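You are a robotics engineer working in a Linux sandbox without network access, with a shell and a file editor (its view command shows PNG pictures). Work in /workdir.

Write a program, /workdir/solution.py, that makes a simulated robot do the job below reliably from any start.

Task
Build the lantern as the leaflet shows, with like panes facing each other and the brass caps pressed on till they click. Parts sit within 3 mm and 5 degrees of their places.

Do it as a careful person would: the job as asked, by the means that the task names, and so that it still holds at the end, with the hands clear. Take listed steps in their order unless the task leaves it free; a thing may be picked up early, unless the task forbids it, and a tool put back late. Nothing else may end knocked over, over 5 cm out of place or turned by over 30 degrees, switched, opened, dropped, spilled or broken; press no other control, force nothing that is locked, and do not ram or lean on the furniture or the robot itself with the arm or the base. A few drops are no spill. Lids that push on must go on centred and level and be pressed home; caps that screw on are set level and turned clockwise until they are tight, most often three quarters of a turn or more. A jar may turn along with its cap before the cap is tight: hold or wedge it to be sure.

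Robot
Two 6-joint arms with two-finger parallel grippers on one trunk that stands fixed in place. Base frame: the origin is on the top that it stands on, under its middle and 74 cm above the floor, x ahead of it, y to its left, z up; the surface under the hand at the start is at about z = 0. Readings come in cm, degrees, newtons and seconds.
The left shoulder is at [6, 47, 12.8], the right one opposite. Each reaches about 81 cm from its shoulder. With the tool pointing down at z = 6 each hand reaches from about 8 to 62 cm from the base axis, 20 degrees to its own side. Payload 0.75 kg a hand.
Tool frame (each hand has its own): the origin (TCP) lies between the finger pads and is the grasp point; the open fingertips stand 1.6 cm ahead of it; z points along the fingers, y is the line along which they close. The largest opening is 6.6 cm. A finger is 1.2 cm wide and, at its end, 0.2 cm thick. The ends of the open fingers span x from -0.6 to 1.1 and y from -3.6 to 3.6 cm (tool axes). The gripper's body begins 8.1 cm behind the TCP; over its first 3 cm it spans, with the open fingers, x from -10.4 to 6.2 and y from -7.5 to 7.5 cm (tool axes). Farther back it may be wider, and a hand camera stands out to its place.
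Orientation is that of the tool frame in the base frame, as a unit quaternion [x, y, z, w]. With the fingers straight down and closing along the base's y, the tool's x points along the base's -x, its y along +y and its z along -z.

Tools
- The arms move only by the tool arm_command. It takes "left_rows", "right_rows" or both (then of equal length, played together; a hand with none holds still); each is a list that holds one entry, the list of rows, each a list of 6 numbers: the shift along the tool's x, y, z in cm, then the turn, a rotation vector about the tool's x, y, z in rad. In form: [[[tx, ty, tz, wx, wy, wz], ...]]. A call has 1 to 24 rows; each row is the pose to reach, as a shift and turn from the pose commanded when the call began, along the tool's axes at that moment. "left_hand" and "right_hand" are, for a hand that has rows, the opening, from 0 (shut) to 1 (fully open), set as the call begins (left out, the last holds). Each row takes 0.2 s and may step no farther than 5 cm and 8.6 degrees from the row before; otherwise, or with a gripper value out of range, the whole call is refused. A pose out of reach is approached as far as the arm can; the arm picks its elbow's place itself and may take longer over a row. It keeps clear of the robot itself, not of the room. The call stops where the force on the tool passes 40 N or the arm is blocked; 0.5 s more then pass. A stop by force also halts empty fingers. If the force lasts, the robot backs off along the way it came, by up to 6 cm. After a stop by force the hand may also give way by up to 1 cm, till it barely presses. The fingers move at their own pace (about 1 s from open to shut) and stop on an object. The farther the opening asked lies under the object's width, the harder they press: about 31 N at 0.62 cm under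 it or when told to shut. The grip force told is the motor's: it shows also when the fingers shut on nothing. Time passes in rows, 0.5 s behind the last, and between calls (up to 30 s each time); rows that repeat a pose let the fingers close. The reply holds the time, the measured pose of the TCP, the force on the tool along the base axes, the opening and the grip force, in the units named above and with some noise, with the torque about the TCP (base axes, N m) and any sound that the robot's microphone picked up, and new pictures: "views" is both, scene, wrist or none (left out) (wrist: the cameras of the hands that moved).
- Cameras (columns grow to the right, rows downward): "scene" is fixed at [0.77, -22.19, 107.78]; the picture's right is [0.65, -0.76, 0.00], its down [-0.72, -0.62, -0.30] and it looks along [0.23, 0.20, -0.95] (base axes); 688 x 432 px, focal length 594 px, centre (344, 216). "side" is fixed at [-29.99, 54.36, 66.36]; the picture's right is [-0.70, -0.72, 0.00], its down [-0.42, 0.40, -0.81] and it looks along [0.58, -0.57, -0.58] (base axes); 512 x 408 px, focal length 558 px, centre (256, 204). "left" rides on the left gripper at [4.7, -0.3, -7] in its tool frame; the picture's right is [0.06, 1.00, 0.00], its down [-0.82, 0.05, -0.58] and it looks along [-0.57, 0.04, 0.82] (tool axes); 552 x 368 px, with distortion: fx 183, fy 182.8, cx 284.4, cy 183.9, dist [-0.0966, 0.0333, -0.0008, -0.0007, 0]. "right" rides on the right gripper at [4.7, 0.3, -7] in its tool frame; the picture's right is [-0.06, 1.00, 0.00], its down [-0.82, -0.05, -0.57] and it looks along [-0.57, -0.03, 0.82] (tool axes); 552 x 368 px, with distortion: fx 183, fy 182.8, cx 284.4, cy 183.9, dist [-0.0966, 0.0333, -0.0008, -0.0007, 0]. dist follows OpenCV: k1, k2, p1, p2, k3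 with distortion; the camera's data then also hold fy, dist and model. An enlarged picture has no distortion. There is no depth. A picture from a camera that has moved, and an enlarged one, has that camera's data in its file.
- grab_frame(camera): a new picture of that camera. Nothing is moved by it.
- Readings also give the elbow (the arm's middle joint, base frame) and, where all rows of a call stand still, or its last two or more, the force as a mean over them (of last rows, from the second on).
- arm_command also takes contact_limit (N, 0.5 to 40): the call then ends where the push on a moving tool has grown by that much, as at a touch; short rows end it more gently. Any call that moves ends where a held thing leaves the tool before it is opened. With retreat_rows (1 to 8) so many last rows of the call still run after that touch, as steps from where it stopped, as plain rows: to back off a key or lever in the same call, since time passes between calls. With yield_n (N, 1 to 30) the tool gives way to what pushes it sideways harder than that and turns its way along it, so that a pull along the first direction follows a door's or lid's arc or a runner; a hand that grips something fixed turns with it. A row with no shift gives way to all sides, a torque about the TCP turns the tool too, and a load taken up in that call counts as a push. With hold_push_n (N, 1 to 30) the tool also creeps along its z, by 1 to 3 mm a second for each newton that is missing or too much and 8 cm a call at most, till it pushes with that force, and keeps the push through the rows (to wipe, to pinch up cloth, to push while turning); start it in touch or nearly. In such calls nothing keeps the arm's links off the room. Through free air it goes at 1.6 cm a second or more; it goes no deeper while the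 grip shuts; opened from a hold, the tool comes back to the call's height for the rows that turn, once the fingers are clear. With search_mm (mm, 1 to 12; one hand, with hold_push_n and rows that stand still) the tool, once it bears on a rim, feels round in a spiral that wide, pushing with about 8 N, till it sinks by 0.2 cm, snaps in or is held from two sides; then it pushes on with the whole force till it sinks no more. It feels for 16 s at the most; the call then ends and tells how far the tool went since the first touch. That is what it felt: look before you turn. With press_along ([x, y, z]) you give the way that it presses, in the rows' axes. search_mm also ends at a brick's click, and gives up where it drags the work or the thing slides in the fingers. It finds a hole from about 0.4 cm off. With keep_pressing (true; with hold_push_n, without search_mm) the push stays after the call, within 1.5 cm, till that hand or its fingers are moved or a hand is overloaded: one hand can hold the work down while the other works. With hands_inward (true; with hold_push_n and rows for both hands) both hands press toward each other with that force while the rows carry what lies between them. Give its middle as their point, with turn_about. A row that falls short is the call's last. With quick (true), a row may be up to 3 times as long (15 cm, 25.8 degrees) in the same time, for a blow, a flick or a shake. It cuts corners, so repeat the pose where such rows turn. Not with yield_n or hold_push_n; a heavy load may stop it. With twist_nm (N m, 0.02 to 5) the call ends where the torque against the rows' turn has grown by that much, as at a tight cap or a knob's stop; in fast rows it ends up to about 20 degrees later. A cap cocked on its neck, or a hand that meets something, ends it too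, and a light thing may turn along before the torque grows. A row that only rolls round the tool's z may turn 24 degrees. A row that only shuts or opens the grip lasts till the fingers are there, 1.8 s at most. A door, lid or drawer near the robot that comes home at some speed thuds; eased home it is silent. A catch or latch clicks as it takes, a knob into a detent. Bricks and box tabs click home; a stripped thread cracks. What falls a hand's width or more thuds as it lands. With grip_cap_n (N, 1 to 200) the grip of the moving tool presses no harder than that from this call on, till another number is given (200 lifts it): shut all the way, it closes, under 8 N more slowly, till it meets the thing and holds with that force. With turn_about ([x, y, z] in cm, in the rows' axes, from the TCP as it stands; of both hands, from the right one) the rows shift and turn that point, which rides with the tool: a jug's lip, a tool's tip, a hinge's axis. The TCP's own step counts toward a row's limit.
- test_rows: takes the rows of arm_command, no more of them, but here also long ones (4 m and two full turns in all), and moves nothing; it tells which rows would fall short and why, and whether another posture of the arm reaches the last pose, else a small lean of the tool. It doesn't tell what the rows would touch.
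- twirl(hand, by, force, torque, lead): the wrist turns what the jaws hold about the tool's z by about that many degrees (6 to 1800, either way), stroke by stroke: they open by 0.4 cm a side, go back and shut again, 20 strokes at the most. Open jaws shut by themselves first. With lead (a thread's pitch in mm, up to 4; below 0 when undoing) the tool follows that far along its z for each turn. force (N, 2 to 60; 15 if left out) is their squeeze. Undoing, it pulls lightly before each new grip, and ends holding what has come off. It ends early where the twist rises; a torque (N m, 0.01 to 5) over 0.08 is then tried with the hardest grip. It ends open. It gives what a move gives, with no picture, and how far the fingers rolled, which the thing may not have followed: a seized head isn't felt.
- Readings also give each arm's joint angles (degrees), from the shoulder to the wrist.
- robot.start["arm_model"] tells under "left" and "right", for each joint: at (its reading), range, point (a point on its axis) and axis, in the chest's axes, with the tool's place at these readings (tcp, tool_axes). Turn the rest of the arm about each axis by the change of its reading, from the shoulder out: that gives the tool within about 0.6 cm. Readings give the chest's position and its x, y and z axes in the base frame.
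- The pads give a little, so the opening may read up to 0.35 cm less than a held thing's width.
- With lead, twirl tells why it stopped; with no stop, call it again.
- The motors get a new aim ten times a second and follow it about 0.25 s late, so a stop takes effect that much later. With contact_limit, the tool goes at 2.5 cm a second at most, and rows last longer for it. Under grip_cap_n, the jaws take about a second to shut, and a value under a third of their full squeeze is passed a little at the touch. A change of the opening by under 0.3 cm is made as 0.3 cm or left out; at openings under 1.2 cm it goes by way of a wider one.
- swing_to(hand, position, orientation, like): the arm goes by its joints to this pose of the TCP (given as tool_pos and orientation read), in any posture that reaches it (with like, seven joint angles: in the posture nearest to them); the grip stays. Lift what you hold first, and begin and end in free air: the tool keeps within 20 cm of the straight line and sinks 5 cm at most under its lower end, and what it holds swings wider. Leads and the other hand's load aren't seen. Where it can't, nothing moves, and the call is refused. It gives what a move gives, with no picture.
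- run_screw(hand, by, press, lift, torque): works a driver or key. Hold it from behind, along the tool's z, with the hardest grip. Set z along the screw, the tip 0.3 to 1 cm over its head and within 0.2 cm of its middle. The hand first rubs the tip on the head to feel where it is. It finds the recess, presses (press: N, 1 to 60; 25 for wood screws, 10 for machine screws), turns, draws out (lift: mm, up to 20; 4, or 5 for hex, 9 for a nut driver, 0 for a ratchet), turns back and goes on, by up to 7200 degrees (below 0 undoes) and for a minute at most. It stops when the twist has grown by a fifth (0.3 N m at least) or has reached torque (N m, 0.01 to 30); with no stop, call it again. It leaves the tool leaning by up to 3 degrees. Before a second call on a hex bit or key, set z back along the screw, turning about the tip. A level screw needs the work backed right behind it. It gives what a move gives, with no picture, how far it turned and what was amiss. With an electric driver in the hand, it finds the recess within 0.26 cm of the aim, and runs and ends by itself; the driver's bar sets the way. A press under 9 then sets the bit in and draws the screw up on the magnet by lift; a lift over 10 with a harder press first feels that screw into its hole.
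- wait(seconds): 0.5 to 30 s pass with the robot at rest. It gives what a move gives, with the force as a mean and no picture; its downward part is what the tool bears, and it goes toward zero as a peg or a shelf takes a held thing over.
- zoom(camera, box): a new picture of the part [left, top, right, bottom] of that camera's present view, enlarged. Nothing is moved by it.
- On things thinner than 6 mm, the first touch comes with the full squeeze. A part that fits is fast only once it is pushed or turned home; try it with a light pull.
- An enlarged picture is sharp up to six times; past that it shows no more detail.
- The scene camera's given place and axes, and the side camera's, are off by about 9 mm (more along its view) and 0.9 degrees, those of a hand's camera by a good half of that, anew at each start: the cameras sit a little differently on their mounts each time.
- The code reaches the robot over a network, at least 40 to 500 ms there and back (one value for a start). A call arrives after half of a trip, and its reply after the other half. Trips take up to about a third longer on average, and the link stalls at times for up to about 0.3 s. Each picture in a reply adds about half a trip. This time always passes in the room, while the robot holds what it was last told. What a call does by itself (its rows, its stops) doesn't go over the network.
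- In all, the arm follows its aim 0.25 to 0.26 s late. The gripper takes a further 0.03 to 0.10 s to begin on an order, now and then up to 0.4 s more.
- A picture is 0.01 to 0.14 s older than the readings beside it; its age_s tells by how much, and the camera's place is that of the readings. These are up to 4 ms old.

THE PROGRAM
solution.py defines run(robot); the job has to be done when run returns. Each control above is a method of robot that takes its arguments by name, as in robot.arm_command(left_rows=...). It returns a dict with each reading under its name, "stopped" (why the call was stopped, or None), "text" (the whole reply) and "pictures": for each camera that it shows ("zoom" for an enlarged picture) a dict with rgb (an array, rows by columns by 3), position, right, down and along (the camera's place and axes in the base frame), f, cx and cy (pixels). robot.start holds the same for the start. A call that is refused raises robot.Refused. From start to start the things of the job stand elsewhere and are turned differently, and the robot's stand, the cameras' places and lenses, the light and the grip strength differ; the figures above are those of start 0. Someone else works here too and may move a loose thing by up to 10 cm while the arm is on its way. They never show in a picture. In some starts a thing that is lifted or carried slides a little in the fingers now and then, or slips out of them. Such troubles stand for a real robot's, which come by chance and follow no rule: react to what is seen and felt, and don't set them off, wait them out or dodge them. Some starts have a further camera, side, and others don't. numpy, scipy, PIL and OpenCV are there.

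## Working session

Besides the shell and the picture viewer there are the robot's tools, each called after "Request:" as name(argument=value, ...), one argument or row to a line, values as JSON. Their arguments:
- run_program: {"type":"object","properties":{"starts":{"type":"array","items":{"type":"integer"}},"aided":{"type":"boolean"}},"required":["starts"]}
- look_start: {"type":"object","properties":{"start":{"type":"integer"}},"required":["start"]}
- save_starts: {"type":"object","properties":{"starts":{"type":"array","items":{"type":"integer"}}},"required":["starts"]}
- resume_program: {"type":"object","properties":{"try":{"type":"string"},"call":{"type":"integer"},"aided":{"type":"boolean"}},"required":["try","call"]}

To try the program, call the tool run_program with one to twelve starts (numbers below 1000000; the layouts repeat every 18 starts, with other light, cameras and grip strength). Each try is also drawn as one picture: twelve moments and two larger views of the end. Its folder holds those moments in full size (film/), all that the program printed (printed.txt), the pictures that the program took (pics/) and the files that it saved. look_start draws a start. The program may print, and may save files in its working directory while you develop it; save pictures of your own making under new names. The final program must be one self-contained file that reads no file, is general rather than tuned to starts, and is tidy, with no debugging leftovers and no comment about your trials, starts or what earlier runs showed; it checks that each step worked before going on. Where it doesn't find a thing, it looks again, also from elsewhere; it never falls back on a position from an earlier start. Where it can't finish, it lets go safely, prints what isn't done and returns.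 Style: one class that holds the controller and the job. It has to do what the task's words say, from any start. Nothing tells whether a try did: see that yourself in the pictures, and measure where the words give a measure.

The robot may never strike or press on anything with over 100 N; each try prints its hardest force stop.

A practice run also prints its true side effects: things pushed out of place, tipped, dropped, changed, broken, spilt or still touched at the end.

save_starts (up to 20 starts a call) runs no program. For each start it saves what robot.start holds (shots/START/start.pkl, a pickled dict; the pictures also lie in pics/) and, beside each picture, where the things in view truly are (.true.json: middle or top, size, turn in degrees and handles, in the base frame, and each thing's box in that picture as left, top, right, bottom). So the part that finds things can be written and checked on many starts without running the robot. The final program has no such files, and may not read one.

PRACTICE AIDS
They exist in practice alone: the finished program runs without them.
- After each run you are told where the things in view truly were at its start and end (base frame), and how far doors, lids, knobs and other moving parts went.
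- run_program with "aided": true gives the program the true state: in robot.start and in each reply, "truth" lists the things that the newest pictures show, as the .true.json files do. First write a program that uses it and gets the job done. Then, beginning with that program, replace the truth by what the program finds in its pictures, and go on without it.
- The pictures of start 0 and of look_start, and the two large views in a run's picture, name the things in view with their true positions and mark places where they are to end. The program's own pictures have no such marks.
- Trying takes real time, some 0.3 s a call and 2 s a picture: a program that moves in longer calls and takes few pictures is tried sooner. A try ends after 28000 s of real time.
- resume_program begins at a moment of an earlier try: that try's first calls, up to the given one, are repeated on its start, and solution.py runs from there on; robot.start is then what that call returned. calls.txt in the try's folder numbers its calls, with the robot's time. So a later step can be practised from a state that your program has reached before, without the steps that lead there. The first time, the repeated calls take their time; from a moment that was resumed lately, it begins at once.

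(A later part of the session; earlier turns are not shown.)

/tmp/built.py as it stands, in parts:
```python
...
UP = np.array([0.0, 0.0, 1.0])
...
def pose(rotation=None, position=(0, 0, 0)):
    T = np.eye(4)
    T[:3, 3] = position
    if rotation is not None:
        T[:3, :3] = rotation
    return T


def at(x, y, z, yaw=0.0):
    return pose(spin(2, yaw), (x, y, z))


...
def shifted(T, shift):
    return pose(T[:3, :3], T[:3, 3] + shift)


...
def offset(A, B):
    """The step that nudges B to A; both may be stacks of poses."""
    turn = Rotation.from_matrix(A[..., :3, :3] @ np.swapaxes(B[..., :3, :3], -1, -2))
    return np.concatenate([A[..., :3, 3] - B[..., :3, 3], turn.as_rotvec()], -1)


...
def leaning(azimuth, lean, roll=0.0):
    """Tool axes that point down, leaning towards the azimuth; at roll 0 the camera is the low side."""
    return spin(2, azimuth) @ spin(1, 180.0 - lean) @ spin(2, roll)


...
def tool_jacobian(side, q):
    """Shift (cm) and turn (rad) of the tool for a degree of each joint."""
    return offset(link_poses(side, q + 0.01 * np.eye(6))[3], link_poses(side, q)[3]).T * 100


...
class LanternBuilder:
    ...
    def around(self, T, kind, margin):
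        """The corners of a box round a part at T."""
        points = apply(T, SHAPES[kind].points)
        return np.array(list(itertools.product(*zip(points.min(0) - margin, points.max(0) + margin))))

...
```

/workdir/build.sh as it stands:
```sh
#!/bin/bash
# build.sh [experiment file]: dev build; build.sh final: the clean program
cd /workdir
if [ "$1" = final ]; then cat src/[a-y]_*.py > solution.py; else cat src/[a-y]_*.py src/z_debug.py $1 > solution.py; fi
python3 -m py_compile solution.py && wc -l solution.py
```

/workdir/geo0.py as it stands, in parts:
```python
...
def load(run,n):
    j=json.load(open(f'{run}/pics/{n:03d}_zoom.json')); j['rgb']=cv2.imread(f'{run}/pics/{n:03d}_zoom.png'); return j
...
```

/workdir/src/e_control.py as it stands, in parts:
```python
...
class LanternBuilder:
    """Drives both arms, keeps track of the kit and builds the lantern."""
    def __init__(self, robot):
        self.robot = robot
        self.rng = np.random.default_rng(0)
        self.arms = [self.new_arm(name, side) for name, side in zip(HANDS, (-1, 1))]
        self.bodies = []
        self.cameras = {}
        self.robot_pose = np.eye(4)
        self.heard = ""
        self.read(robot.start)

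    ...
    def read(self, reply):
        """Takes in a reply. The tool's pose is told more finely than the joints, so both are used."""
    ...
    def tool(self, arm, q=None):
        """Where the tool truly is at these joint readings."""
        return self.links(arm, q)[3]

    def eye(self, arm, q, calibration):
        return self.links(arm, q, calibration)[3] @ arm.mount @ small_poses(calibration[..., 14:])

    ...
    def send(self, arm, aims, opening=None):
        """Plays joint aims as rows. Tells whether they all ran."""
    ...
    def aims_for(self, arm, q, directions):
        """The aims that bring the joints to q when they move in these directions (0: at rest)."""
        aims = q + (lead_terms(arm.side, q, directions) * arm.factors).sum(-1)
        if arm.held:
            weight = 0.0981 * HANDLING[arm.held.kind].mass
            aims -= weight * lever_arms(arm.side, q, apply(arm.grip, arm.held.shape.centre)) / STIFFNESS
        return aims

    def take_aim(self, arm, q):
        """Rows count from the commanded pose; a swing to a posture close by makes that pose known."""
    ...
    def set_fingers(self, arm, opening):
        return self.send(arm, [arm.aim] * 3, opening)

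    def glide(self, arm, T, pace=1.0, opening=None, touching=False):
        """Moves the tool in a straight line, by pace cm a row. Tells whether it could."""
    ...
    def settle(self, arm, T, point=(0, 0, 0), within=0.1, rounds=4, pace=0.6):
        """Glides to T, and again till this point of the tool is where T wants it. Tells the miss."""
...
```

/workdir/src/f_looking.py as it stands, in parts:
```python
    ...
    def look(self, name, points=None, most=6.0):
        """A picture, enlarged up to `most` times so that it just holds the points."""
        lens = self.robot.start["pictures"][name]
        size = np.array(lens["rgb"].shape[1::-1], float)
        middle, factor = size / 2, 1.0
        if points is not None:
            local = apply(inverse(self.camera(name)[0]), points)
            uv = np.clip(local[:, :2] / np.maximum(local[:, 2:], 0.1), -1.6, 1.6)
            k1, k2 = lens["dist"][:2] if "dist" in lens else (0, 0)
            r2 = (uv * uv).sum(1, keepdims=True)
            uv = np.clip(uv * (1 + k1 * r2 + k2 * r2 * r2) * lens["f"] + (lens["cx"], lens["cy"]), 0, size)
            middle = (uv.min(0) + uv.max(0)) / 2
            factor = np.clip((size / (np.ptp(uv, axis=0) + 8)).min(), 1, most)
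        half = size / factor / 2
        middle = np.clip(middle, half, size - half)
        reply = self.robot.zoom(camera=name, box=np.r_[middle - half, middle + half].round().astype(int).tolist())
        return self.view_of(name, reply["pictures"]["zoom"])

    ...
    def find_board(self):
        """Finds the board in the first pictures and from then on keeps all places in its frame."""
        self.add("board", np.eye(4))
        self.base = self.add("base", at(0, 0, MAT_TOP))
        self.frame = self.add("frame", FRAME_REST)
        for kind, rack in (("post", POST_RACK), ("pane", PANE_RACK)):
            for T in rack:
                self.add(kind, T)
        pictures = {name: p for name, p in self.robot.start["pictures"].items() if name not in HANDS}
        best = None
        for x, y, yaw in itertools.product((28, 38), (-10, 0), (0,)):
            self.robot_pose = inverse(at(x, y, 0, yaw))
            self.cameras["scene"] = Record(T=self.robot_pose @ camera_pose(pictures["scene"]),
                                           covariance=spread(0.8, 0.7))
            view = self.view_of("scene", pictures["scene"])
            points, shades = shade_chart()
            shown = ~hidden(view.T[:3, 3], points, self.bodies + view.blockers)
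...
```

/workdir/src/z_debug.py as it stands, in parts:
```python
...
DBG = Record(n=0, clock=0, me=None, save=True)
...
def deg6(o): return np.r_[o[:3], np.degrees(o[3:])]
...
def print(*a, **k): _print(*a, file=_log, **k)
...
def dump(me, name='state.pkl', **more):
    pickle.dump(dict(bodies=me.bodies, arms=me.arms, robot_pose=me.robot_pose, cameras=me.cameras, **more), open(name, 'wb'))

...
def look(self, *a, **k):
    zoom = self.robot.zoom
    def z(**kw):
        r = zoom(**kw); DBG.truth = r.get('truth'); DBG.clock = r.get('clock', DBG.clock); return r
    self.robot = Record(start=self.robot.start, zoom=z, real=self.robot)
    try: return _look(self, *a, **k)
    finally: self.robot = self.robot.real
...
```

```bash
cd /workdir; tail -22 runs/010_start0/log.txt | cut -c1-200 | grep -v "<settle\|<travel\|<watch"; grep -n "83[0-9]\.\|83[0-9] " runs/010_start0/calls.txt | cut -c1-200 | head; echo; grep "!!\|FIT\|<take\|<put\|<sits\|entered" runs/010_start2/log.txt | cut -c1-150 | tail -48; python3 - <<'EOF'
import cv2,numpy as np
ims=[cv2.imread(f'/workdir/runs/010_start0/ov/{n:03d}.jpg')[:368,:1104] for n in (26,77,92)]
cv2.imwrite('/workdir/v/a.png',np.vstack(ims))
EOF
```

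```text
      truth lid [ -2.4 -16.9   3.5] yaw -175.0 tilt 0 | est [ -2.42 -16.89   3.48] yaw -0.2 tilt 2.9
  <take> t=896..917 cpu 0.5 -> True
  [92] t=940 left 0.57/576 d0.14 right 0.63/577 d0.07 side 0.61/614 d0.24 | lid 0.45/687 [ 0.13  0.03 -0.37  1.89 -1.13 -0.09] base 0.00/0 [0. 0. 0. 0. 0. 0.] frame 0.72/550 [-0.02  0.02  0.02 -0.01 -
      truth lid [-0.2  0.2 21. ] yaw 6.0 tilt 3 | est [-0.16  0.25 20.59] yaw -179.8 tilt 2.6
  [93] t=945 left 0.57/570 d0.16 right 0.67/503 d0.10 side 0.62/677 d0.26 | lid 0.45/722 [ 0.03 -0.01 -0.02 -0.11 -0.11 -0.08] base 0.00/0 [0. 0. 0. 0. 0. 0.] frame 0.75/580 [ 0.01 -0.02 -0.02 -0.06  
      truth lid [ 0.1  0.1 19.4] yaw 6.0 tilt 0 | est [ 0.08  0.11 18.92] yaw -179.9 tilt 0.2
   entered [-0.02  0.01 -1.2 ] [ 7.  11.1  4.9]
  [94] t=956 left 0.56/458 d0.16 right 0.65/367 d0.11 | lid 0.52/346 [-0.   -0.01  0.01  0.01  0.14 -0.09] base 0.00/0 [0. 0. 0. 0. 0. 0.] frame 0.65/260 [-0.01  0.01 -0.   -0.01  0.01 -0.09]
      truth lid [ 0.   0.1 17.5] yaw 6.0 tilt 0 | est [-0.02  0.14 17.09] yaw -179.8 tilt 0.3
   down [-0.04  0.07 -0.15] [ -9.  -17.3  -8.5]
  <put> t=917..956 cpu 3.8 -> True
  [95] t=963 left 0.57/548 d0.13 right 0.69/532 d0.11 side 0.69/710 d0.27 | lid 0.56/313 [ 0.    0.07 -0.29  0.14  0.04  0.1 ] base 0.00/1 [0. 0. 0. 0. 0. 0.] frame 0.67/600 [-0.   -0.    0.01  0.04  
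      truth lid [ 0.   0.1 17.4] yaw 6.0 tilt 0 | est [ 0.02  0.15 16.96] yaw -179.7 tilt 0.2
   sits lid 0.56 [ 0.01  0.08 -0.3 ] [ 0.1   0.01 -0.  ]
  <sits> t=963..963 cpu 0.9 -> False
450:450 830.5 s arm_command
451:451 831.7 s arm_command
452:452 832.0 s zoom
453:453 832.5 s zoom
454:454 834.4 s arm_command
455:455 836.0 s arm_command
456:456 838.1 s arm_command
457:457 838.4 s zoom
458:458 838.9 s zoom
459:459 839.4 s zoom

  <take> t=385..408 cpu 0.6 -> True
   entered [-0.01 -0.07 -0.92] [ 7.6 19.4  5.1]
  <put> t=408..436 cpu 3.1 -> True
  <sits> t=441..441 cpu 0.6 -> True
FIT pane [  7.5 -22.7   1.4] ('right', np.float64(0.12), array([ 0.26,  0.  , -0.97]), array([-0.97,  0.  , -0.26]))
  <take> t=441..454 cpu 0.4 -> True
   entered [-0.06 -0.1  -0.87] [12.6 14.   4.7]
  <put> t=454..477 cpu 2.9 -> True
  <sits> t=482..482 cpu 0.7 -> True
FIT pane [  7.5 -28.9   1.4] ('right', np.float64(0.0), array([ 0.,  0., -1.]), array([-1.,  0., -0.]))
  <take> t=482..498 cpu 0.5 -> True
   entered [ 0.06  0.09 -0.93] [11.4 13.   5.1]
  <put> t=498..516 cpu 2.6 -> True
  <sits> t=521..521 cpu 0.8 -> True
FIT pane [  7.5 -35.1   1.4] ('right', np.float64(0.0), array([ 0.,  0., -1.]), array([-1.,  0., -0.]))
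  <take> t=521..535 cpu 0.4 -> True
   entered [ 0.03 -0.02 -0.85] [ 9.2 17.1  6.6]
  <put> t=535..554 cpu 3.1 -> True
  <sits> t=559..559 cpu 0.6 -> True
FIT frame [-5.5 28.   2.3] ('left', np.float64(1.2), array([ 0.  ,  0.47, -0.88]), array([-0.  , -0.88, -0.47]))
  <take> t=559..580 cpu 0.7 -> True
   entered [-0.01  0.   -0.79] [  8.9 -19.9   3. ]
  <put> t=580..604 cpu 4.4 -> True
  <sits> t=610..610 cpu 1.3 -> True
FIT cap [-18.8   6.6   0. ] ('right', np.float64(0.94), array([ 0.,  0., -1.]), array([-0.26, -0.97, -0.  ]))
  <take> t=610..634 cpu 0.5 -> True
   entered [ 0.    0.05 -0.71] [ 8.7 19.2  4.7]
  <put> t=634..654 cpu 2.0 -> True
  !! t=657 None ['heard: snap']
  <sits> t=658..658 cpu 0.4 -> False
FIT cap [ -3.4 -26.3   1.4] ('right', np.float64(1.33), array([-0.22, -0.13, -0.97]), array([-0.84, -0.48,  0.26]))
  <take> t=658..666 cpu 0.3 -> False
FIT cap [ 17.4 -27.5   0. ] ('right', np.float64(1.02), array([ 0.,  0., -1.]), array([-0., -1., -0.]))
  <take> t=666..680 cpu 0.4 -> True
   entered [-0.01  0.02 -0.72] [12.  12.8  4.9]
  <put> t=680..698 cpu 2.2 -> True
  <sits> t=703..703 cpu 0.6 -> False
FIT cap [ 10.2 -10.6   1.4] ('right', np.float64(1.13), array([ 0., -0., -1.]), array([-0.,  1., -0.]))
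  <take> t=703..726 cpu 1.6 -> True
   entered [ 0.09  0.1  -0.75] [ 3.9  6.1 16.7]
  <put> t=726..746 cpu 2.2 -> True
  !! t=749 None ['heard: snap']
  <sits> t=750..750 cpu 0.4 -> False
FIT lid [-13.2 -30.4   1.4] ('right', np.float64(0.0), array([-0., -0., -1.]), array([ 0.5 ,  0.87, -0.  ]))
  <take> t=750..765 cpu 0.4 -> True
   entered [-0.01 -0.05 -0.94] [10.2 14.7  4. ]
  <put> t=765..795 cpu 2.9 -> True
  <sits> t=800..800 cpu 0.5 -> False
```

View /workdir/v/a.png

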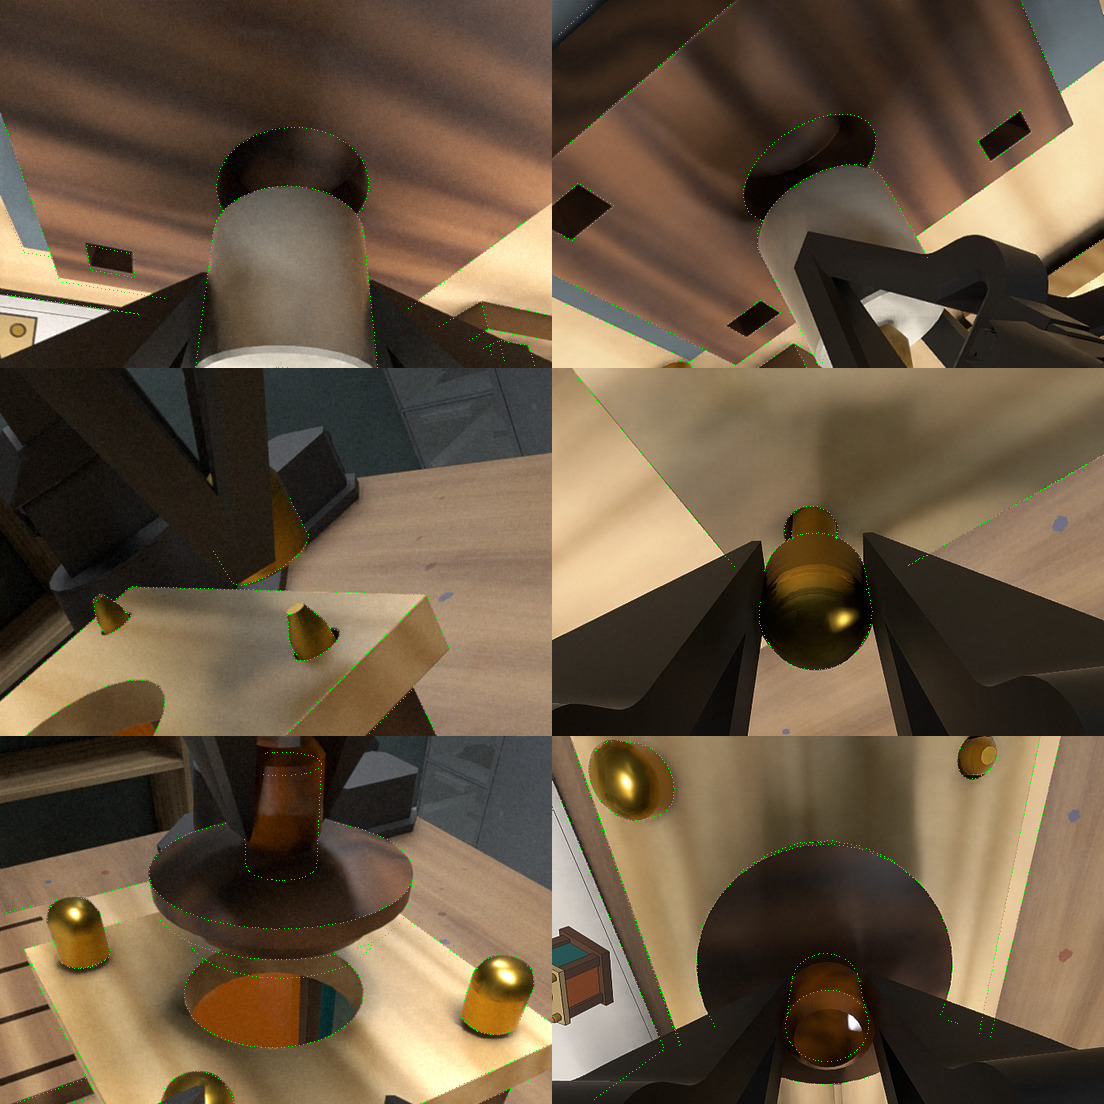

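```bash
cd /workdir; grep -A8 "FIT cap \[ -3.4" runs/010_start2/log.txt | cut -c1-200; n=$(grep -A8 "FIT cap \[ -3.4" runs/010_start2/log.txt | grep -o "\[[0-9]*\] t" | head -1 | tr -dc 0-9); python3 - <<EOF
import cv2,numpy as np
a=cv2.imread('/workdir/runs/010_start2/ov/%03d.jpg'%$n)[:368,:552]
b=cv2.imread('/workdir/runs/010_start0/ov/025.jpg')[:368,:552]
c=cv2.imread('/workdir/runs/010_start0/ov/029.jpg')[:368,:1104]
d=cv2.imread('/workdir/runs/010_start0/ov/095.jpg')[:368,:1104]
cv2.imwrite('/workdir/v/a.png',np.vstack([np.hstack([a,b]),c,d]))
EOF
ls runs/010_start0/pics | head; ls runs/010_start0/pics | wc -l; du -sh runs/010_start0; df -h /workdir | tail -1
```

```text
FIT cap [ -3.4 -26.3   1.4] ('right', np.float64(1.33), array([-0.22, -0.13, -0.97]), array([-0.84, -0.48,  0.26]))
  <travel> t=658..666 cpu 0.1 -> True
  [89] t=666 right 0.54/284 d0.09 | cap 0.29/20 [-0.06 -0.08 -0.    0.17 -0.16  0.07]
      truth cap [ -3.4 -26.3   2.4] yaw 71.0 tilt 0 | est [ -3.47 -26.38   2.4 ] yaw 0.1 tilt 0.2
  <take> t=658..666 cpu 0.3 -> False
FIT cap [ 17.4 -27.5   0. ] ('right', np.float64(1.02), array([ 0.,  0., -1.]), array([-0., -1., -0.]))
  <travel> t=666..673 cpu 0.2 -> True
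  [90] t=673 right 0.52/279 d0.07 | cap 0.70/30 [ 0.05  0.   -0.   -0.    0.02 -0.05]
      truth cap [ 17.4 -27.5   1. ] yaw -23.0 tilt 0 | est [ 17.45 -27.5    1.  ] yaw -0.1 tilt 0.0
000_left.json
000_left.png
000_right.json
000_right.png
000_scene.json
000_scene.png
000_side.json
000_side.png
008_zoom.json
008_zoom.png
402
83M	runs/010_start0
/dev/vda        252G  2.0G   80G   3% /
```

View /workdir/v/a.png

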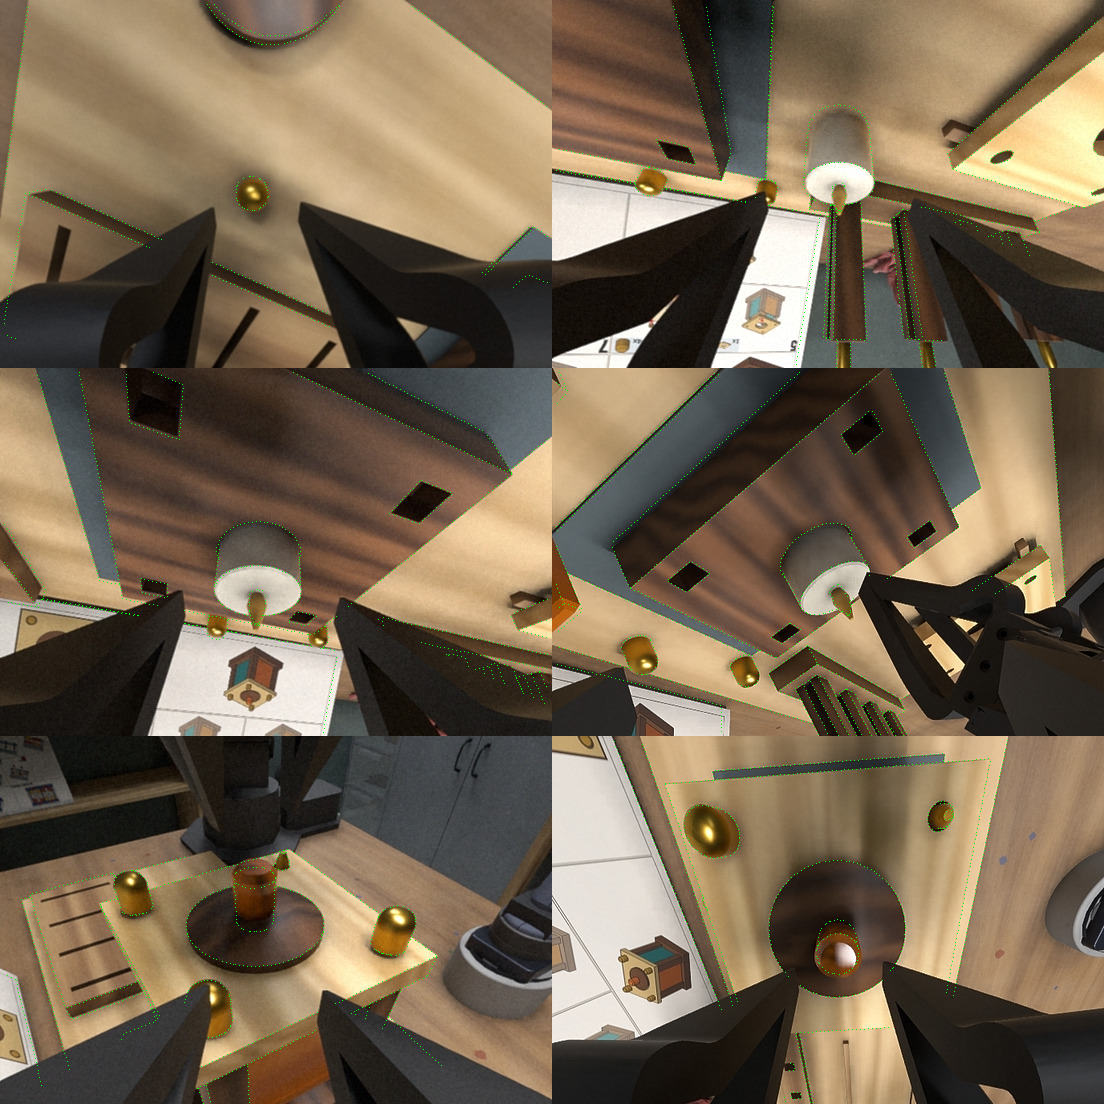

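```bash
cd /workdir; sed -i 's/self.robot.start\["pictures"\]\[name\]/self.lenses[name]/' src/f_looking.py src/h_planning.py
sed -i 's/pictures = {name: p for name, p in self.robot.start\["pictures"\].items() if name not in HANDS}/pictures = {name: p for name, p in self.lenses.items() if name not in HANDS}/' src/f_looking.py
sed -i 's/^        self.robot = robot$/        self.robot = robot\n        self.lenses = robot.start["pictures"]/' src/e_control.py
grep -n "lenses\|robot.start" src/[a-y]*.py | cut -c1-150
grep -n " 77[0-9]\.\| 78[0-5]\.\| 83[0-3]\." runs/010_start0/calls.txt; head -3 runs/010_start0/calls.txt
cat > x3.py <<'EOF'
def run(robot):
    st=pickle.load(open('/workdir/runs/010_start0/state.pkl','rb'))
    me=LanternBuilder.__new__(LanternBuilder); vars(me).update(st); me.robot=robot; me.heard=''; me.rng=np.random.default_rng(0)
    me.read(robot.start); arm=me.arms[1]
    me.take_aim(arm,arm.q); base=arm.aim.copy(); rec=[]
    T0=me.tool(arm)
    def note(tag):
        r=DBG.last; w=np.r_[r['right_wrist_force'],r['right_torque']]
        rec.append((arm.aim.copy(),arm.q.copy(),w)); print(tag,deg6(offset(me.tool(arm),T0)),w,arm.width)
    note('start')
    K=np.array([.75,3.6,3.6,1,1,1])
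    J=tool_jacobian(arm.side,arm.q)*np.array([.01]*3+[1]*3)[:,None]/np.radians(1)
    for F in (3,6,9,12,15,18,21,24,27,20,10,0):
        ok=me.send(arm,[base+J.T@np.array([0,0,-F,0,0,0])/K]*3); note('F%d %s'%(F,ok))
        if F==15:
            a=arm.aim.copy()
            for j in range(6):
                for s in(1,-1):
                    me.send(arm,[a+s*np.eye(6)[j]*[.8,.3,.3,.8,.8,.8]]*3); note('  j%d'%j)
    me.set_fingers(arm,3); note('open')
    pickle.dump(rec,open('rec.pkl','wb'))
    robot.grab_frame(camera='left')
EOF
./build.sh x3.py
```

```text
src/e_control.py:8:        self.lenses = robot.start["pictures"]
src/e_control.py:15:        self.read(robot.start)
src/e_control.py:18:        start = self.robot.start
src/f_looking.py:28:        lens = self.lenses[name]
src/f_looking.py:120:        pictures = {name: p for name, p in self.lenses.items() if name not in HANDS}
src/h_planning.py:105:            lens = self.lenses[name]
413:413 770.6 s arm_command
414:414 771.8 s arm_command
415:415 773.0 s arm_command
416:416 774.2 s arm_command
417:417 776.7 s arm_command
418:418 777.9 s arm_command
419:419 778.3 s zoom
420:420 778.8 s zoom
421:421 779.3 s zoom
422:422 781.2 s arm_command
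423:423 782.8 s arm_command
424:424 784.8 s arm_command
425:425 785.2 s zoom
426:426 785.7 s zoom
450:450 830.5 s arm_command
451:451 831.7 s arm_command
452:452 832.0 s zoom
453:453 832.5 s zoom
1 2.3 s swing_to
2 3.4 s swing_to
3 7.7 s arm_command
1534 solution.py
```

Request:
resume_program(
  try="010_start0",
  call=418,
  aided=true,
)

```text
start 0: the program ran to its end; ended at 816 s after 27 calls; force stops 0; side effects: none; picture: runs/011_start0/film.png
truly, at the start (base frame, cm): battery candle middle [31.7, 11.2, 4.4], turned 170.0 degrees; grooved post middle [37.0, 33.0, 8.8], turned -90.0 degrees; grooved post middle [37.0, 26.5, 8.8], turned -90.0 degrees; grooved post middle [37.0, 20.0, 8.8], turned -90.0 degrees; grooved post middle [37.0, 13.5, 8.8], turned -90.0 degrees; orange resin pane middle [36.0, -19.5, 6.6], turned 0.0 degrees; teal resin pane middle [36.0, -25.7, 6.6], turned 0.0 degrees; orange resin pane middle [36.0, -31.9, 6.6], turned 0.0 degrees; teal resin pane middle [36.0, -38.1, 6.6], turned 0.0 degrees; lantern top frame middle [23.0, 25.0, 3.0], turned -90.0 degrees; lantern lid middle [26.1, -19.9, 3.5], turned -175.0 degrees; brass cap middle [22.2, -40.4, 2.4], turned -150.0 degrees; brass cap middle [41.3, -44.7, 1.0], turned 62.0 degrees; brass cap middle [39.1, 6.7, 2.4], turned 16.0 degrees; brass cap middle [40.9, -2.8, 2.4], turned 50.0 degrees; lantern base middle [28.5, -3.0, 2.9], turned -90.0 degrees
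truly, at the end (base frame, cm): battery candle middle [28.5, -2.9, 5.5], turned 169.0 degrees; grooved post middle [23.5, 2.0, 9.8], turned -90.0 degrees; grooved post middle [33.5, 2.0, 9.8], turned -180.0 degrees; grooved post middle [33.5, -8.0, 9.8], turned 90.0 degrees; grooved post middle [23.5, -8.0, 9.8], turned 0.0 degrees; orange resin pane middle [28.5, 2.0, 9.4], turned 1.0 degrees; teal resin pane middle [33.5, -2.9, 9.4], turned 90.0 degrees; orange resin pane middle [28.6, -8.0, 9.4], turned 0.0 degrees; teal resin pane middle [23.5, -3.0, 9.4], turned 90.0 degrees; lantern top frame middle [28.5, -2.9, 15.4], turned 90.0 degrees; lantern lid middle [26.1, -19.9, 3.5], turned -175.0 degrees; brass cap middle [23.5, 2.0, 17.1], turned -27.0 degrees; brass cap middle [41.3, -44.7, 1.0], turned 62.0 degrees; brass cap middle [39.1, 6.7, 2.4], turned 16.0 degrees; brass cap middle [40.9, -2.8, 2.4], turned 50.0 degrees; lantern base middle [28.5, -3.0, 2.9], turned -90.0 degrees
```

```bash
cd /workdir; cat runs/011_start0/log.txt; cat > t8.py <<'EOF'
exec(open('mock.py').read())
rec=pickle.load(open('runs/011_start0/rec.pkl','rb'))
aim,q,w=map(np.array,zip(*rec))
tau=np.array([(tool_jacobian(1,qq)*np.array([.01]*3+[1]*3)[:,None]/np.radians(1)).T@ww for qq,ww in zip(q,w)])
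for j in range(6):
    A=np.c_[(aim-q)[:,j],np.ones(len(q))]; x=np.linalg.lstsq(A,-tau[:,j],rcond=None)[0]; print(j,x,np.std(A@x+tau[:,j]),np.ptp(A[:,0]),np.ptp(tau[:,j]))
EOF
python3 t8.py
```

```text
start [0. 0. 0. 0. 0. 0.] [ 2.2  10.2   4.9  -0.28  0.07 -0.06] 1.69
F3 True [ 0.01 -0.03 -0.    0.09 -0.01 -0.01] [ 7.2  17.9  12.4  -0.24  0.14 -0.02] 1.69
F6 True [ 0.04 -0.08  0.    0.11 -0.13 -0.03] [-1.5  -1.2   4.3   0.3  -0.13  0.02] 1.69
F9 True [ 0.03 -0.1  -0.02  0.06 -0.11 -0.02] [ 1.9   6.4  11.1   0.24 -0.2   0.  ] 1.69
F12 True [ 0.01 -0.13 -0.01 -0.02 -0.05 -0.03] [-3.   -8.6   6.5   0.36 -0.11  0.  ] 1.69
F15 True [ 0.01 -0.13 -0.02 -0.06  0.03 -0.04] [-2.8  -7.5  10.    0.2  -0.19  0.02] 1.69
  j0 [-0.2  -0.12 -0.06 -0.45 -0.02  0.17] [ 0.6  -3.6  13.    0.   -0.12 -0.03] 1.67
  j0 [ 0.27 -0.23 -0.25 -0.33  0.12 -0.36] [-0.9   2.9  13.   -0.02 -0.07 -0.01] 1.65
  !! t=790 None ['heard: snap']
  j1 [ 0.22 -0.24 -0.39 -0.61  0.33 -0.25] [ -3.6  -12.     7.1    0.44  -0.1   -0.02] 1.61
  j1 [ 0.2  -0.23 -0.39 -0.67  0.16 -0.27] [ 1.9   2.2  10.8   0.12  0.02  0.03] 1.61
  j2 [ 0.18 -0.26 -0.4  -0.46  0.09 -0.22] [ 6.   17.   22.5  -0.31  0.11  0.04] 1.61
  j2 [ 0.19 -0.22 -0.39 -0.65  0.15 -0.22] [ -3.8  -13.6    4.2    0.31  -0.11   0.05] 1.61
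  j3 [ 0.14 -0.17 -0.4  -0.58  0.26 -0.23] [ -2.3  -13.7    6.4    0.37  -0.4   -0.02] 1.61
  j3 [ 0.16 -0.17 -0.41 -0.64 -0.08 -0.15] [ 5.7  15.6  21.3  -0.3   0.35  0.02] 1.61
  j4 [ 0.09 -0.32 -0.38 -0.66 -0.07 -0.14] [ 0.5  -1.8  10.1   0.57 -0.41  0.05] 1.61
  j4 [ 0.13 -0.2  -0.4  -0.56 -0.04 -0.15] [ -4.   -13.6    7.3   -0.26   0.06   0.  ] 1.61
  j5 [ 0.13 -0.2  -0.4  -0.54 -0.04 -0.42] [-0.1  -4.9  10.1   0.24 -0.01  0.07] 1.61
  j5 [ 0.12 -0.2  -0.4  -0.55 -0.04  0.01] [ 3.    5.3  16.2  -0.09  0.14 -0.11] 1.61
F18 True [ 0.13 -0.18 -0.41 -0.51 -0.06  0.01] [ 5.   10.1  23.2  -0.36  0.06 -0.04] 1.61
F21 True [ 0.12 -0.21 -0.4  -0.59 -0.03 -0.03] [-1.5  -8.7  13.6   0.36 -0.22  0.04] 1.61
F24 True [ 0.12 -0.21 -0.41 -0.65 -0.01 -0.03] [ -3.5  -11.2   14.1    0.46  -0.15   0.  ] 1.61
F27 True [ 0.12 -0.22 -0.41 -0.66 -0.01 -0.03] [ 2.9   6.4  30.2  -0.01 -0.07  0.01] 1.61
F20 True [ 0.12 -0.22 -0.42 -0.63  0.04 -0.05] [ 4.8   9.6  25.1  -0.16  0.12  0.06] 1.61
F10 True [ 0.15 -0.18 -0.4  -0.79  0.09 -0.05] [ -4.2  -17.2   -3.9    0.35  -0.09   0.04] 1.61
F0 True [ 0.14 -0.08 -0.2  -0.47 -0.   -0.03] [ -3.9  -11.5   -7.2    0.08  -0.14   0.05] 1.61
open [-0.01 -0.01 -0.16 -0.4  -0.06  0.03] [-0.9  -4.   -2.1  -0.2   0.15  0.06] 3.02
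0 [1.94 0.16] 0.39540861032144753 1.0128827073053515 2.2728177789477675
1 [3.24 4.02] 2.2922186933465167 4.2326860161306925 18.292551074368696
2 [2.6 2.7] 3.5994237578700985 1.5628412279680077 13.890985420366306
3 [0.83 0.01] 0.15091562089205454 1.2614527150102313 1.006468876371685
4 [ 2.85 -0.57] 1.7155714776734903 1.707139532474372 6.6997709335613305
5 [ 0.14 -0.  ] 0.031162734257010653 1.1809627667131366 0.171806209374963
```

```bash
cd /workdir; cat > x3.py <<'EOF'
def run(robot):
    st=pickle.load(open('/workdir/runs/010_start0/state.pkl','rb'))
    me=LanternBuilder.__new__(LanternBuilder); vars(me).update(st); me.robot=robot; me.heard=''; me.rng=np.random.default_rng(0)
    me.lenses=pickle.load(open('/workdir/shots/0/start.pkl','rb'))['pictures']
    me.read(robot.start); arm=me.arms[1]; ims=[]
    pts=me.around(at(-5,5,16.1),'cap',1.0)
    def note(tag):
        r=DBG.last; w=np.r_[r['right_wrist_force'],r['right_torque']]
        v=me.look('left',pts); ims.append(cv2.putText(v.rgb[:,:,::-1].copy(),tag,(10,30),0,1,(0,255,0),2))
        print(tag,deg6(offset(me.tool(arm),T0)),w,arm.width,[t['centre'] for t in DBG.truth if 'cap' in t['name']])
    T0=me.tool(arm); note('start')
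    me.take_aim(arm,arm.q); base=arm.aim.copy()
    K=np.array([.75,3.6,3.6,1,1,1])
    J=tool_jacobian(arm.side,arm.q)*np.array([.01]*3+[1]*3)[:,None]/np.radians(1)
    for F in (8,12,15,18,21,24,28,32,0):
        ok=me.send(arm,[base+J.T@np.array([0,0,-F,0,0,0])/K]*3); note('F%d'%F)
    me.set_fingers(arm,3); note('open')
    me.glide(arm,shifted(me.tool(arm),3*UP)); note('up')
    cv2.imwrite('m.png',cv2.resize(np.vstack([np.hstack(ims[k:k+3]) for k in (0,3,6,9)]),None,fx=.75,fy=.75,interpolation=cv2.INTER_AREA))
EOF
./build.sh x3.py
```

```text
1531 solution.py
```

Request:
resume_program(
  try="010_start0",
  call=418,
  aided=true,
)

```text
start 0: the program ran to its end; ended at 801 s after 24 calls; force stops 0; side effects: none; picture: runs/012_start0/film.png
truly, at the start (base frame, cm): battery candle middle [31.7, 11.2, 4.4], turned 170.0 degrees; grooved post middle [37.0, 33.0, 8.8], turned -90.0 degrees; grooved post middle [37.0, 26.5, 8.8], turned -90.0 degrees; grooved post middle [37.0, 20.0, 8.8], turned -90.0 degrees; grooved post middle [37.0, 13.5, 8.8], turned -90.0 degrees; orange resin pane middle [36.0, -19.5, 6.6], turned 0.0 degrees; teal resin pane middle [36.0, -25.7, 6.6], turned 0.0 degrees; orange resin pane middle [36.0, -31.9, 6.6], turned 0.0 degrees; teal resin pane middle [36.0, -38.1, 6.6], turned 0.0 degrees; lantern top frame middle [23.0, 25.0, 3.0], turned -90.0 degrees; lantern lid middle [26.1, -19.9, 3.5], turned -175.0 degrees; brass cap middle [22.2, -40.4, 2.4], turned -150.0 degrees; brass cap middle [41.3, -44.7, 1.0], turned 62.0 degrees; brass cap middle [39.1, 6.7, 2.4], turned 16.0 degrees; brass cap middle [40.9, -2.8, 2.4], turned 50.0 degrees; lantern base middle [28.5, -3.0, 2.9], turned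 -90.0 degrees
truly, at the end (base frame, cm): battery candle middle [28.6, -2.9, 5.5], turned 169.0 degrees; grooved post middle [23.5, 2.0, 9.8], turned -90.0 degrees; grooved post middle [33.5, 2.0, 9.8], turned -180.0 degrees; grooved post middle [33.5, -8.0, 9.8], turned 90.0 degrees; grooved post middle [23.5, -8.0, 9.8], turned 1.0 degrees; orange resin pane middle [28.5, 2.0, 9.4], turned 0.0 degrees; teal resin pane middle [33.5, -2.9, 9.4], turned 90.0 degrees; orange resin pane middle [28.6, -8.0, 9.4], turned 0.0 degrees; teal resin pane middle [23.5, -3.0, 9.4], turned 90.0 degrees; lantern top frame middle [28.5, -3.0, 15.4], turned 90.0 degrees; lantern lid middle [26.1, -19.9, 3.5], turned -175.0 degrees; brass cap middle [23.4, 2.0, 17.2], turned -25.0 degrees; brass cap middle [41.3, -44.7, 1.0], turned 62.0 degrees; brass cap middle [39.1, 6.7, 2.4], turned 16.0 degrees; brass cap middle [40.9, -2.8, 2.4], turned 50.0 degrees; lantern base middle [28.5, -3.0, 2.9], turned -90.0 degrees
```

```bash
cd /workdir; cat runs/012_start0/log.txt
```

```text
start [0. 0. 0. 0. 0. 0.] [ 0.    2.8   8.6  -0.28  0.19 -0.03] 1.69 [[23.3, 2.1, 17.2], [41.3, -44.7, 1.0], [39.1, 6.7, 2.4], [40.9, -2.8, 2.4]]
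F8 [ 0.02 -0.09 -0.02  0.11 -0.03 -0.03] [ 5.2  15.8  17.2  -0.23  0.15  0.04] 1.69 [[23.4, 2.0, 17.2], [41.3, -44.7, 1.0], [39.1, 6.7, 2.4], [40.9, -2.8, 2.4]]
F12 [ 0.03 -0.11 -0.04  0.12 -0.04 -0.05] [ 4.7  13.2  18.5  -0.02  0.01 -0.04] 1.69 [[23.4, 2.0, 17.2], [41.3, -44.7, 1.0], [39.1, 6.7, 2.4], [40.9, -2.8, 2.4]]
F15 [ 0.01 -0.23 -0.11 -0.24  0.01 -0.05] [-1.8  -7.9   9.2   0.34 -0.03  0.05] 1.67 [[23.3, 1.9, 17.2], [41.3, -44.7, 1.0], [39.1, 6.7, 2.4], [40.9, -2.8, 2.4]]
F18 [ 0.02 -0.23 -0.41 -0.76  0.15 -0.05] [-1.9  -6.7  12.5   0.2  -0.05  0.01] 1.63 [[23.4, 1.9, 17.2], [41.3, -44.7, 1.0], [39.1, 6.7, 2.4], [40.9, -2.8, 2.4]]
F21 [ 0.04 -0.2  -0.41 -0.68  0.12 -0.06] [-1.8  -4.8  18.    0.    0.    0.03] 1.63 [[23.4, 1.9, 17.2], [41.3, -44.7, 1.0], [39.1, 6.7, 2.4], [40.9, -2.8, 2.4]]
F24 [ 0.04 -0.21 -0.43 -0.67  0.11 -0.06] [-2.   -7.   18.8   0.36 -0.15 -0.02] 1.63 [[23.4, 1.9, 17.2], [41.3, -44.7, 1.0], [39.1, 6.7, 2.4], [40.9, -2.8, 2.4]]
F28 [ 0.04 -0.22 -0.43 -0.68  0.22 -0.08] [ 0.1  -1.   25.6   0.29  0.    0.04] 1.63 [[23.4, 1.9, 17.2], [41.3, -44.7, 1.0], [39.1, 6.7, 2.4], [40.9, -2.8, 2.4]]
F32 [ 0.03 -0.25 -0.41 -0.76  0.24 -0.08] [ -3.5  -12.3   24.     0.53  -0.14   0.06] 1.63 [[23.4, 1.9, 17.2], [41.3, -44.7, 1.0], [39.1, 6.7, 2.4], [40.9, -2.8, 2.4]]
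F0 [ 0.04 -0.23 -0.4  -0.72  0.13 -0.07] [ 1.5   2.1  -2.7   0.13 -0.01  0.01] 1.63 [[23.4, 1.9, 17.3], [41.3, -44.7, 1.0], [39.1, 6.7, 2.4], [40.9, -2.8, 2.4]]
open [ 0.   -0.22 -0.35 -0.68  0.13 -0.04] [ 1.6   2.7  -1.6   0.12  0.03  0.03] 3.02 [[23.4, 2.0, 17.2], [41.3, -44.7, 1.0], [39.1, 6.7, 2.4], [40.9, -2.8, 2.4]]
up [ 0.03 -0.06  2.51 -0.81  0.21 -0.14] [ -7.4  -20.6   -8.9    0.21  -0.2   -0.06] 3.02 [[23.4, 2.0, 17.2], [41.3, -44.7, 1.0], [39.1, 6.7, 2.4], [40.9, -2.8, 2.4]]
```

View /workdir/runs/012_start0/m.png

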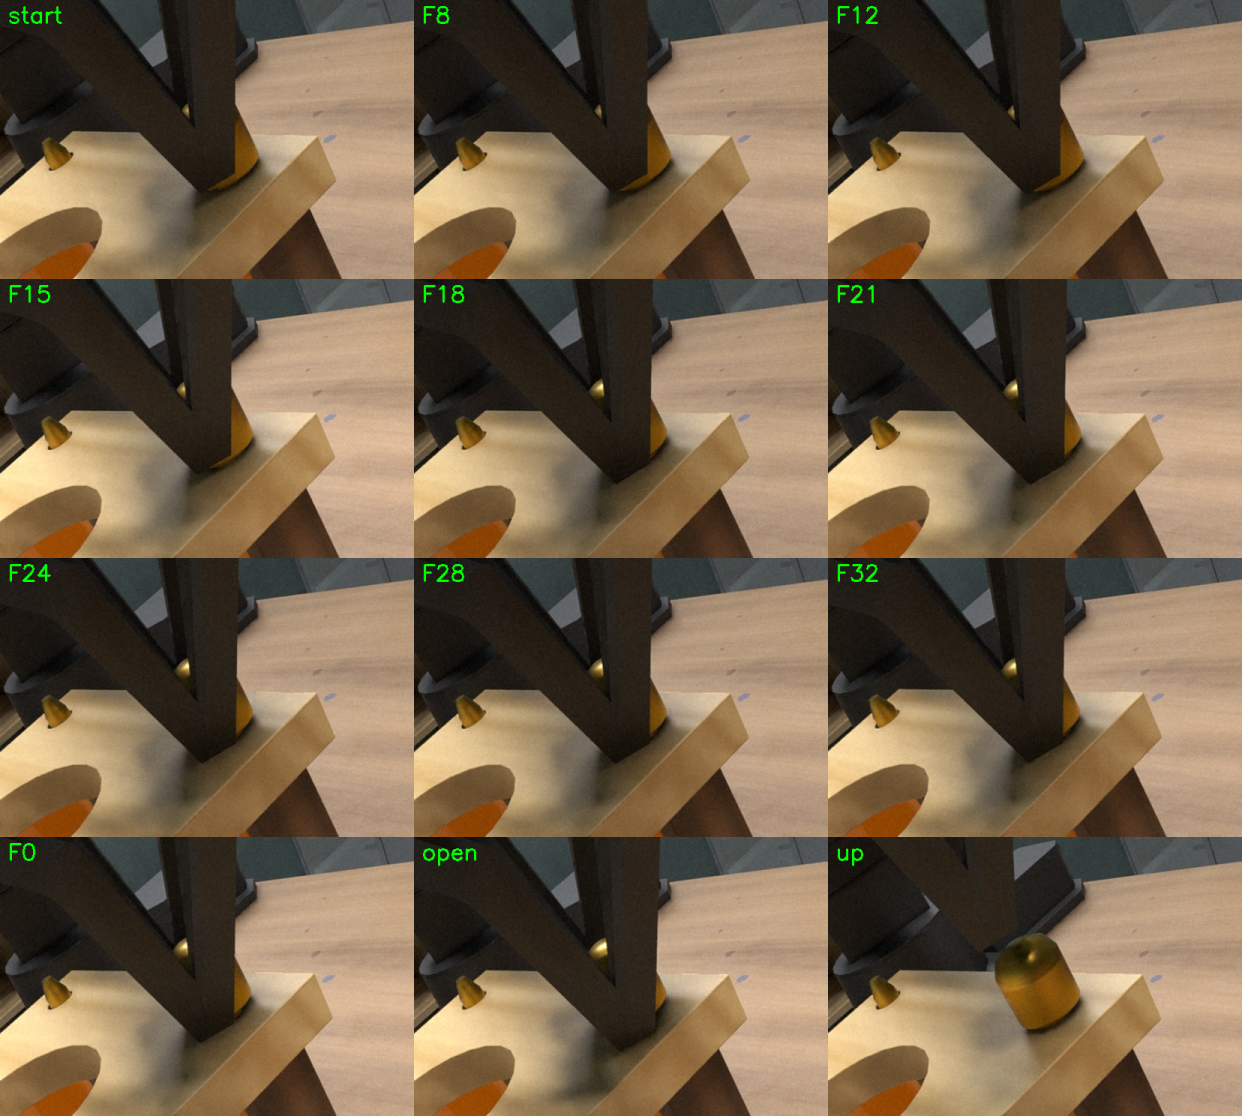

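```bash
cd /workdir; cat > x3.py <<'EOF'
def run(robot):
    st=pickle.load(open('/workdir/runs/010_start0/state.pkl','rb'))
    me=LanternBuilder.__new__(LanternBuilder); vars(me).update(st); me.robot=robot; me.heard=''; me.rng=np.random.default_rng(0)
    me.lenses=pickle.load(open('/workdir/shots/0/start.pkl','rb'))['pictures']
    me.read(robot.start); arm=me.arms[1]; ims=[]
    def note(tag,pic=True):
        r=DBG.last; w=np.r_[r['right_wrist_force'],r['right_torque']]
        v=me.look('left',pts)
        if pic: ims.append(cv2.putText(v.rgb[:,:,::-1].copy(),tag,(10,30),0,1,(0,255,0),2))
        print(tag,me.tool(arm)[:3,3],w[:3],arm.width,[t['centre'] for t in DBG.truth if ('cap' in t['name'] or 'frame' in t['name']) and t['centre'][2]>10])
    pts=me.around(at(5,5,16.1),'cap',1.5)
    T0=me.tool(arm); note('start')
    me.take_aim(arm,arm.q)
    me.set_fingers(arm,0); note('shut')
    me.glide(arm,shifted(T0,.5*UP),.2,touching=True); note('pull.5')
    me.glide(arm,shifted(T0,1.*UP),.2,touching=True); note('pull1')
    me.glide(arm,T0,.2,touching=True); me.set_fingers(arm,3); note('open')
    me.glide(arm,shifted(T0,5*UP),.5); me.set_fingers(arm,0)
    pts=me.around(at(-5,5,16.1),'cap',1.5)
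    T=pose(leaning(90,0),(-5.05,5.05,18.2+1.6))
    me.glide(arm,shifted(T,2*UP)); me.settle(arm,shifted(T,.5*UP),(0,0,1.6),.05); note('over')
    me.glide(arm,T,.2,touching=True)
    base=me.aims_for(arm,arm.q,np.zeros(6)); K=np.array([.75,3.6,3.6,1,1,1])
    J=tool_jacobian(arm.side,arm.q)*np.array([.01]*3+[1]*3)[:,None]/np.radians(1)
    for F in (4,8,12,15,18,21,24,28,0):
        ok=me.send(arm,[base+J.T@np.array([0,0,-F,0,0,0])/K]*3); note('F%d'%F,F in(8,15,21,28,0))
    me.glide(arm,shifted(me.tool(arm),3*UP)); note('up')
    cv2.imwrite('m.png',cv2.resize(np.vstack([np.hstack(ims[k:k+3]) for k in (0,3,6,9)]),None,fx=.7,fy=.7,interpolation=cv2.INTER_AREA))
EOF
./build.sh x3.py
```

```text
1540 solution.py
```

Request:
resume_program(
  try="010_start0",
  call=455,
  aided=true,
)

```text
start 0: the program ran to its end; ended at 883 s after 39 calls; force stops 1, the hardest at 40 N; side effects: none; picture: runs/013_start0/film.png
truly, at the start (base frame, cm): battery candle middle [31.7, 11.2, 4.4], turned 170.0 degrees; grooved post middle [37.0, 33.0, 8.8], turned -90.0 degrees; grooved post middle [37.0, 26.5, 8.8], turned -90.0 degrees; grooved post middle [37.0, 20.0, 8.8], turned -90.0 degrees; grooved post middle [37.0, 13.5, 8.8], turned -90.0 degrees; orange resin pane middle [36.0, -19.5, 6.6], turned 0.0 degrees; teal resin pane middle [36.0, -25.7, 6.6], turned 0.0 degrees; orange resin pane middle [36.0, -31.9, 6.6], turned 0.0 degrees; teal resin pane middle [36.0, -38.1, 6.6], turned 0.0 degrees; lantern top frame middle [23.0, 25.0, 3.0], turned -90.0 degrees; lantern lid middle [26.1, -19.9, 3.5], turned -175.0 degrees; brass cap middle [22.2, -40.4, 2.4], turned -150.0 degrees; brass cap middle [41.3, -44.7, 1.0], turned 62.0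 degrees; brass cap middle [39.1, 6.7, 2.4], turned 16.0 degrees; brass cap middle [40.9, -2.8, 2.4], turned 50.0 degrees; lantern base middle [28.5, -3.0, 2.9], turned -90.0 degrees
truly, at the end (base frame, cm): battery candle middle [28.6, -2.9, 5.5], turned 169.0 degrees; grooved post middle [23.5, 2.0, 9.8], turned -90.0 degrees; grooved post middle [33.5, 2.1, 9.8], turned -179.0 degrees; grooved post middle [33.5, -8.0, 9.8], turned 90.0 degrees; grooved post middle [23.5, -8.0, 9.8], turned 1.0 degrees; orange resin pane middle [28.4, 2.0, 9.4], turned 0.0 degrees; teal resin pane middle [33.5, -3.0, 9.4], turned 90.0 degrees; orange resin pane middle [28.6, -7.9, 9.4], turned 0.0 degrees; teal resin pane middle [23.5, -2.9, 9.4], turned 90.0 degrees; lantern top frame middle [28.5, -2.9, 15.4], turned 90.0 degrees; lantern lid middle [26.1, -19.9, 3.5], turned -175.0 degrees; brass cap middle [23.5, 2.0, 17.2], turned -15.0 degrees; brass cap middle [33.5, 2.1, 17.2], turned 17.0 degrees; brass cap middle [39.1, 6.7, 2.4], turned 16.0 degrees; brass cap middle [40.9, -2.8, 2.4], turned 50.0 degrees; lantern base middle [28.5, -3.0, 2.9], turned -90.0 degrees
```

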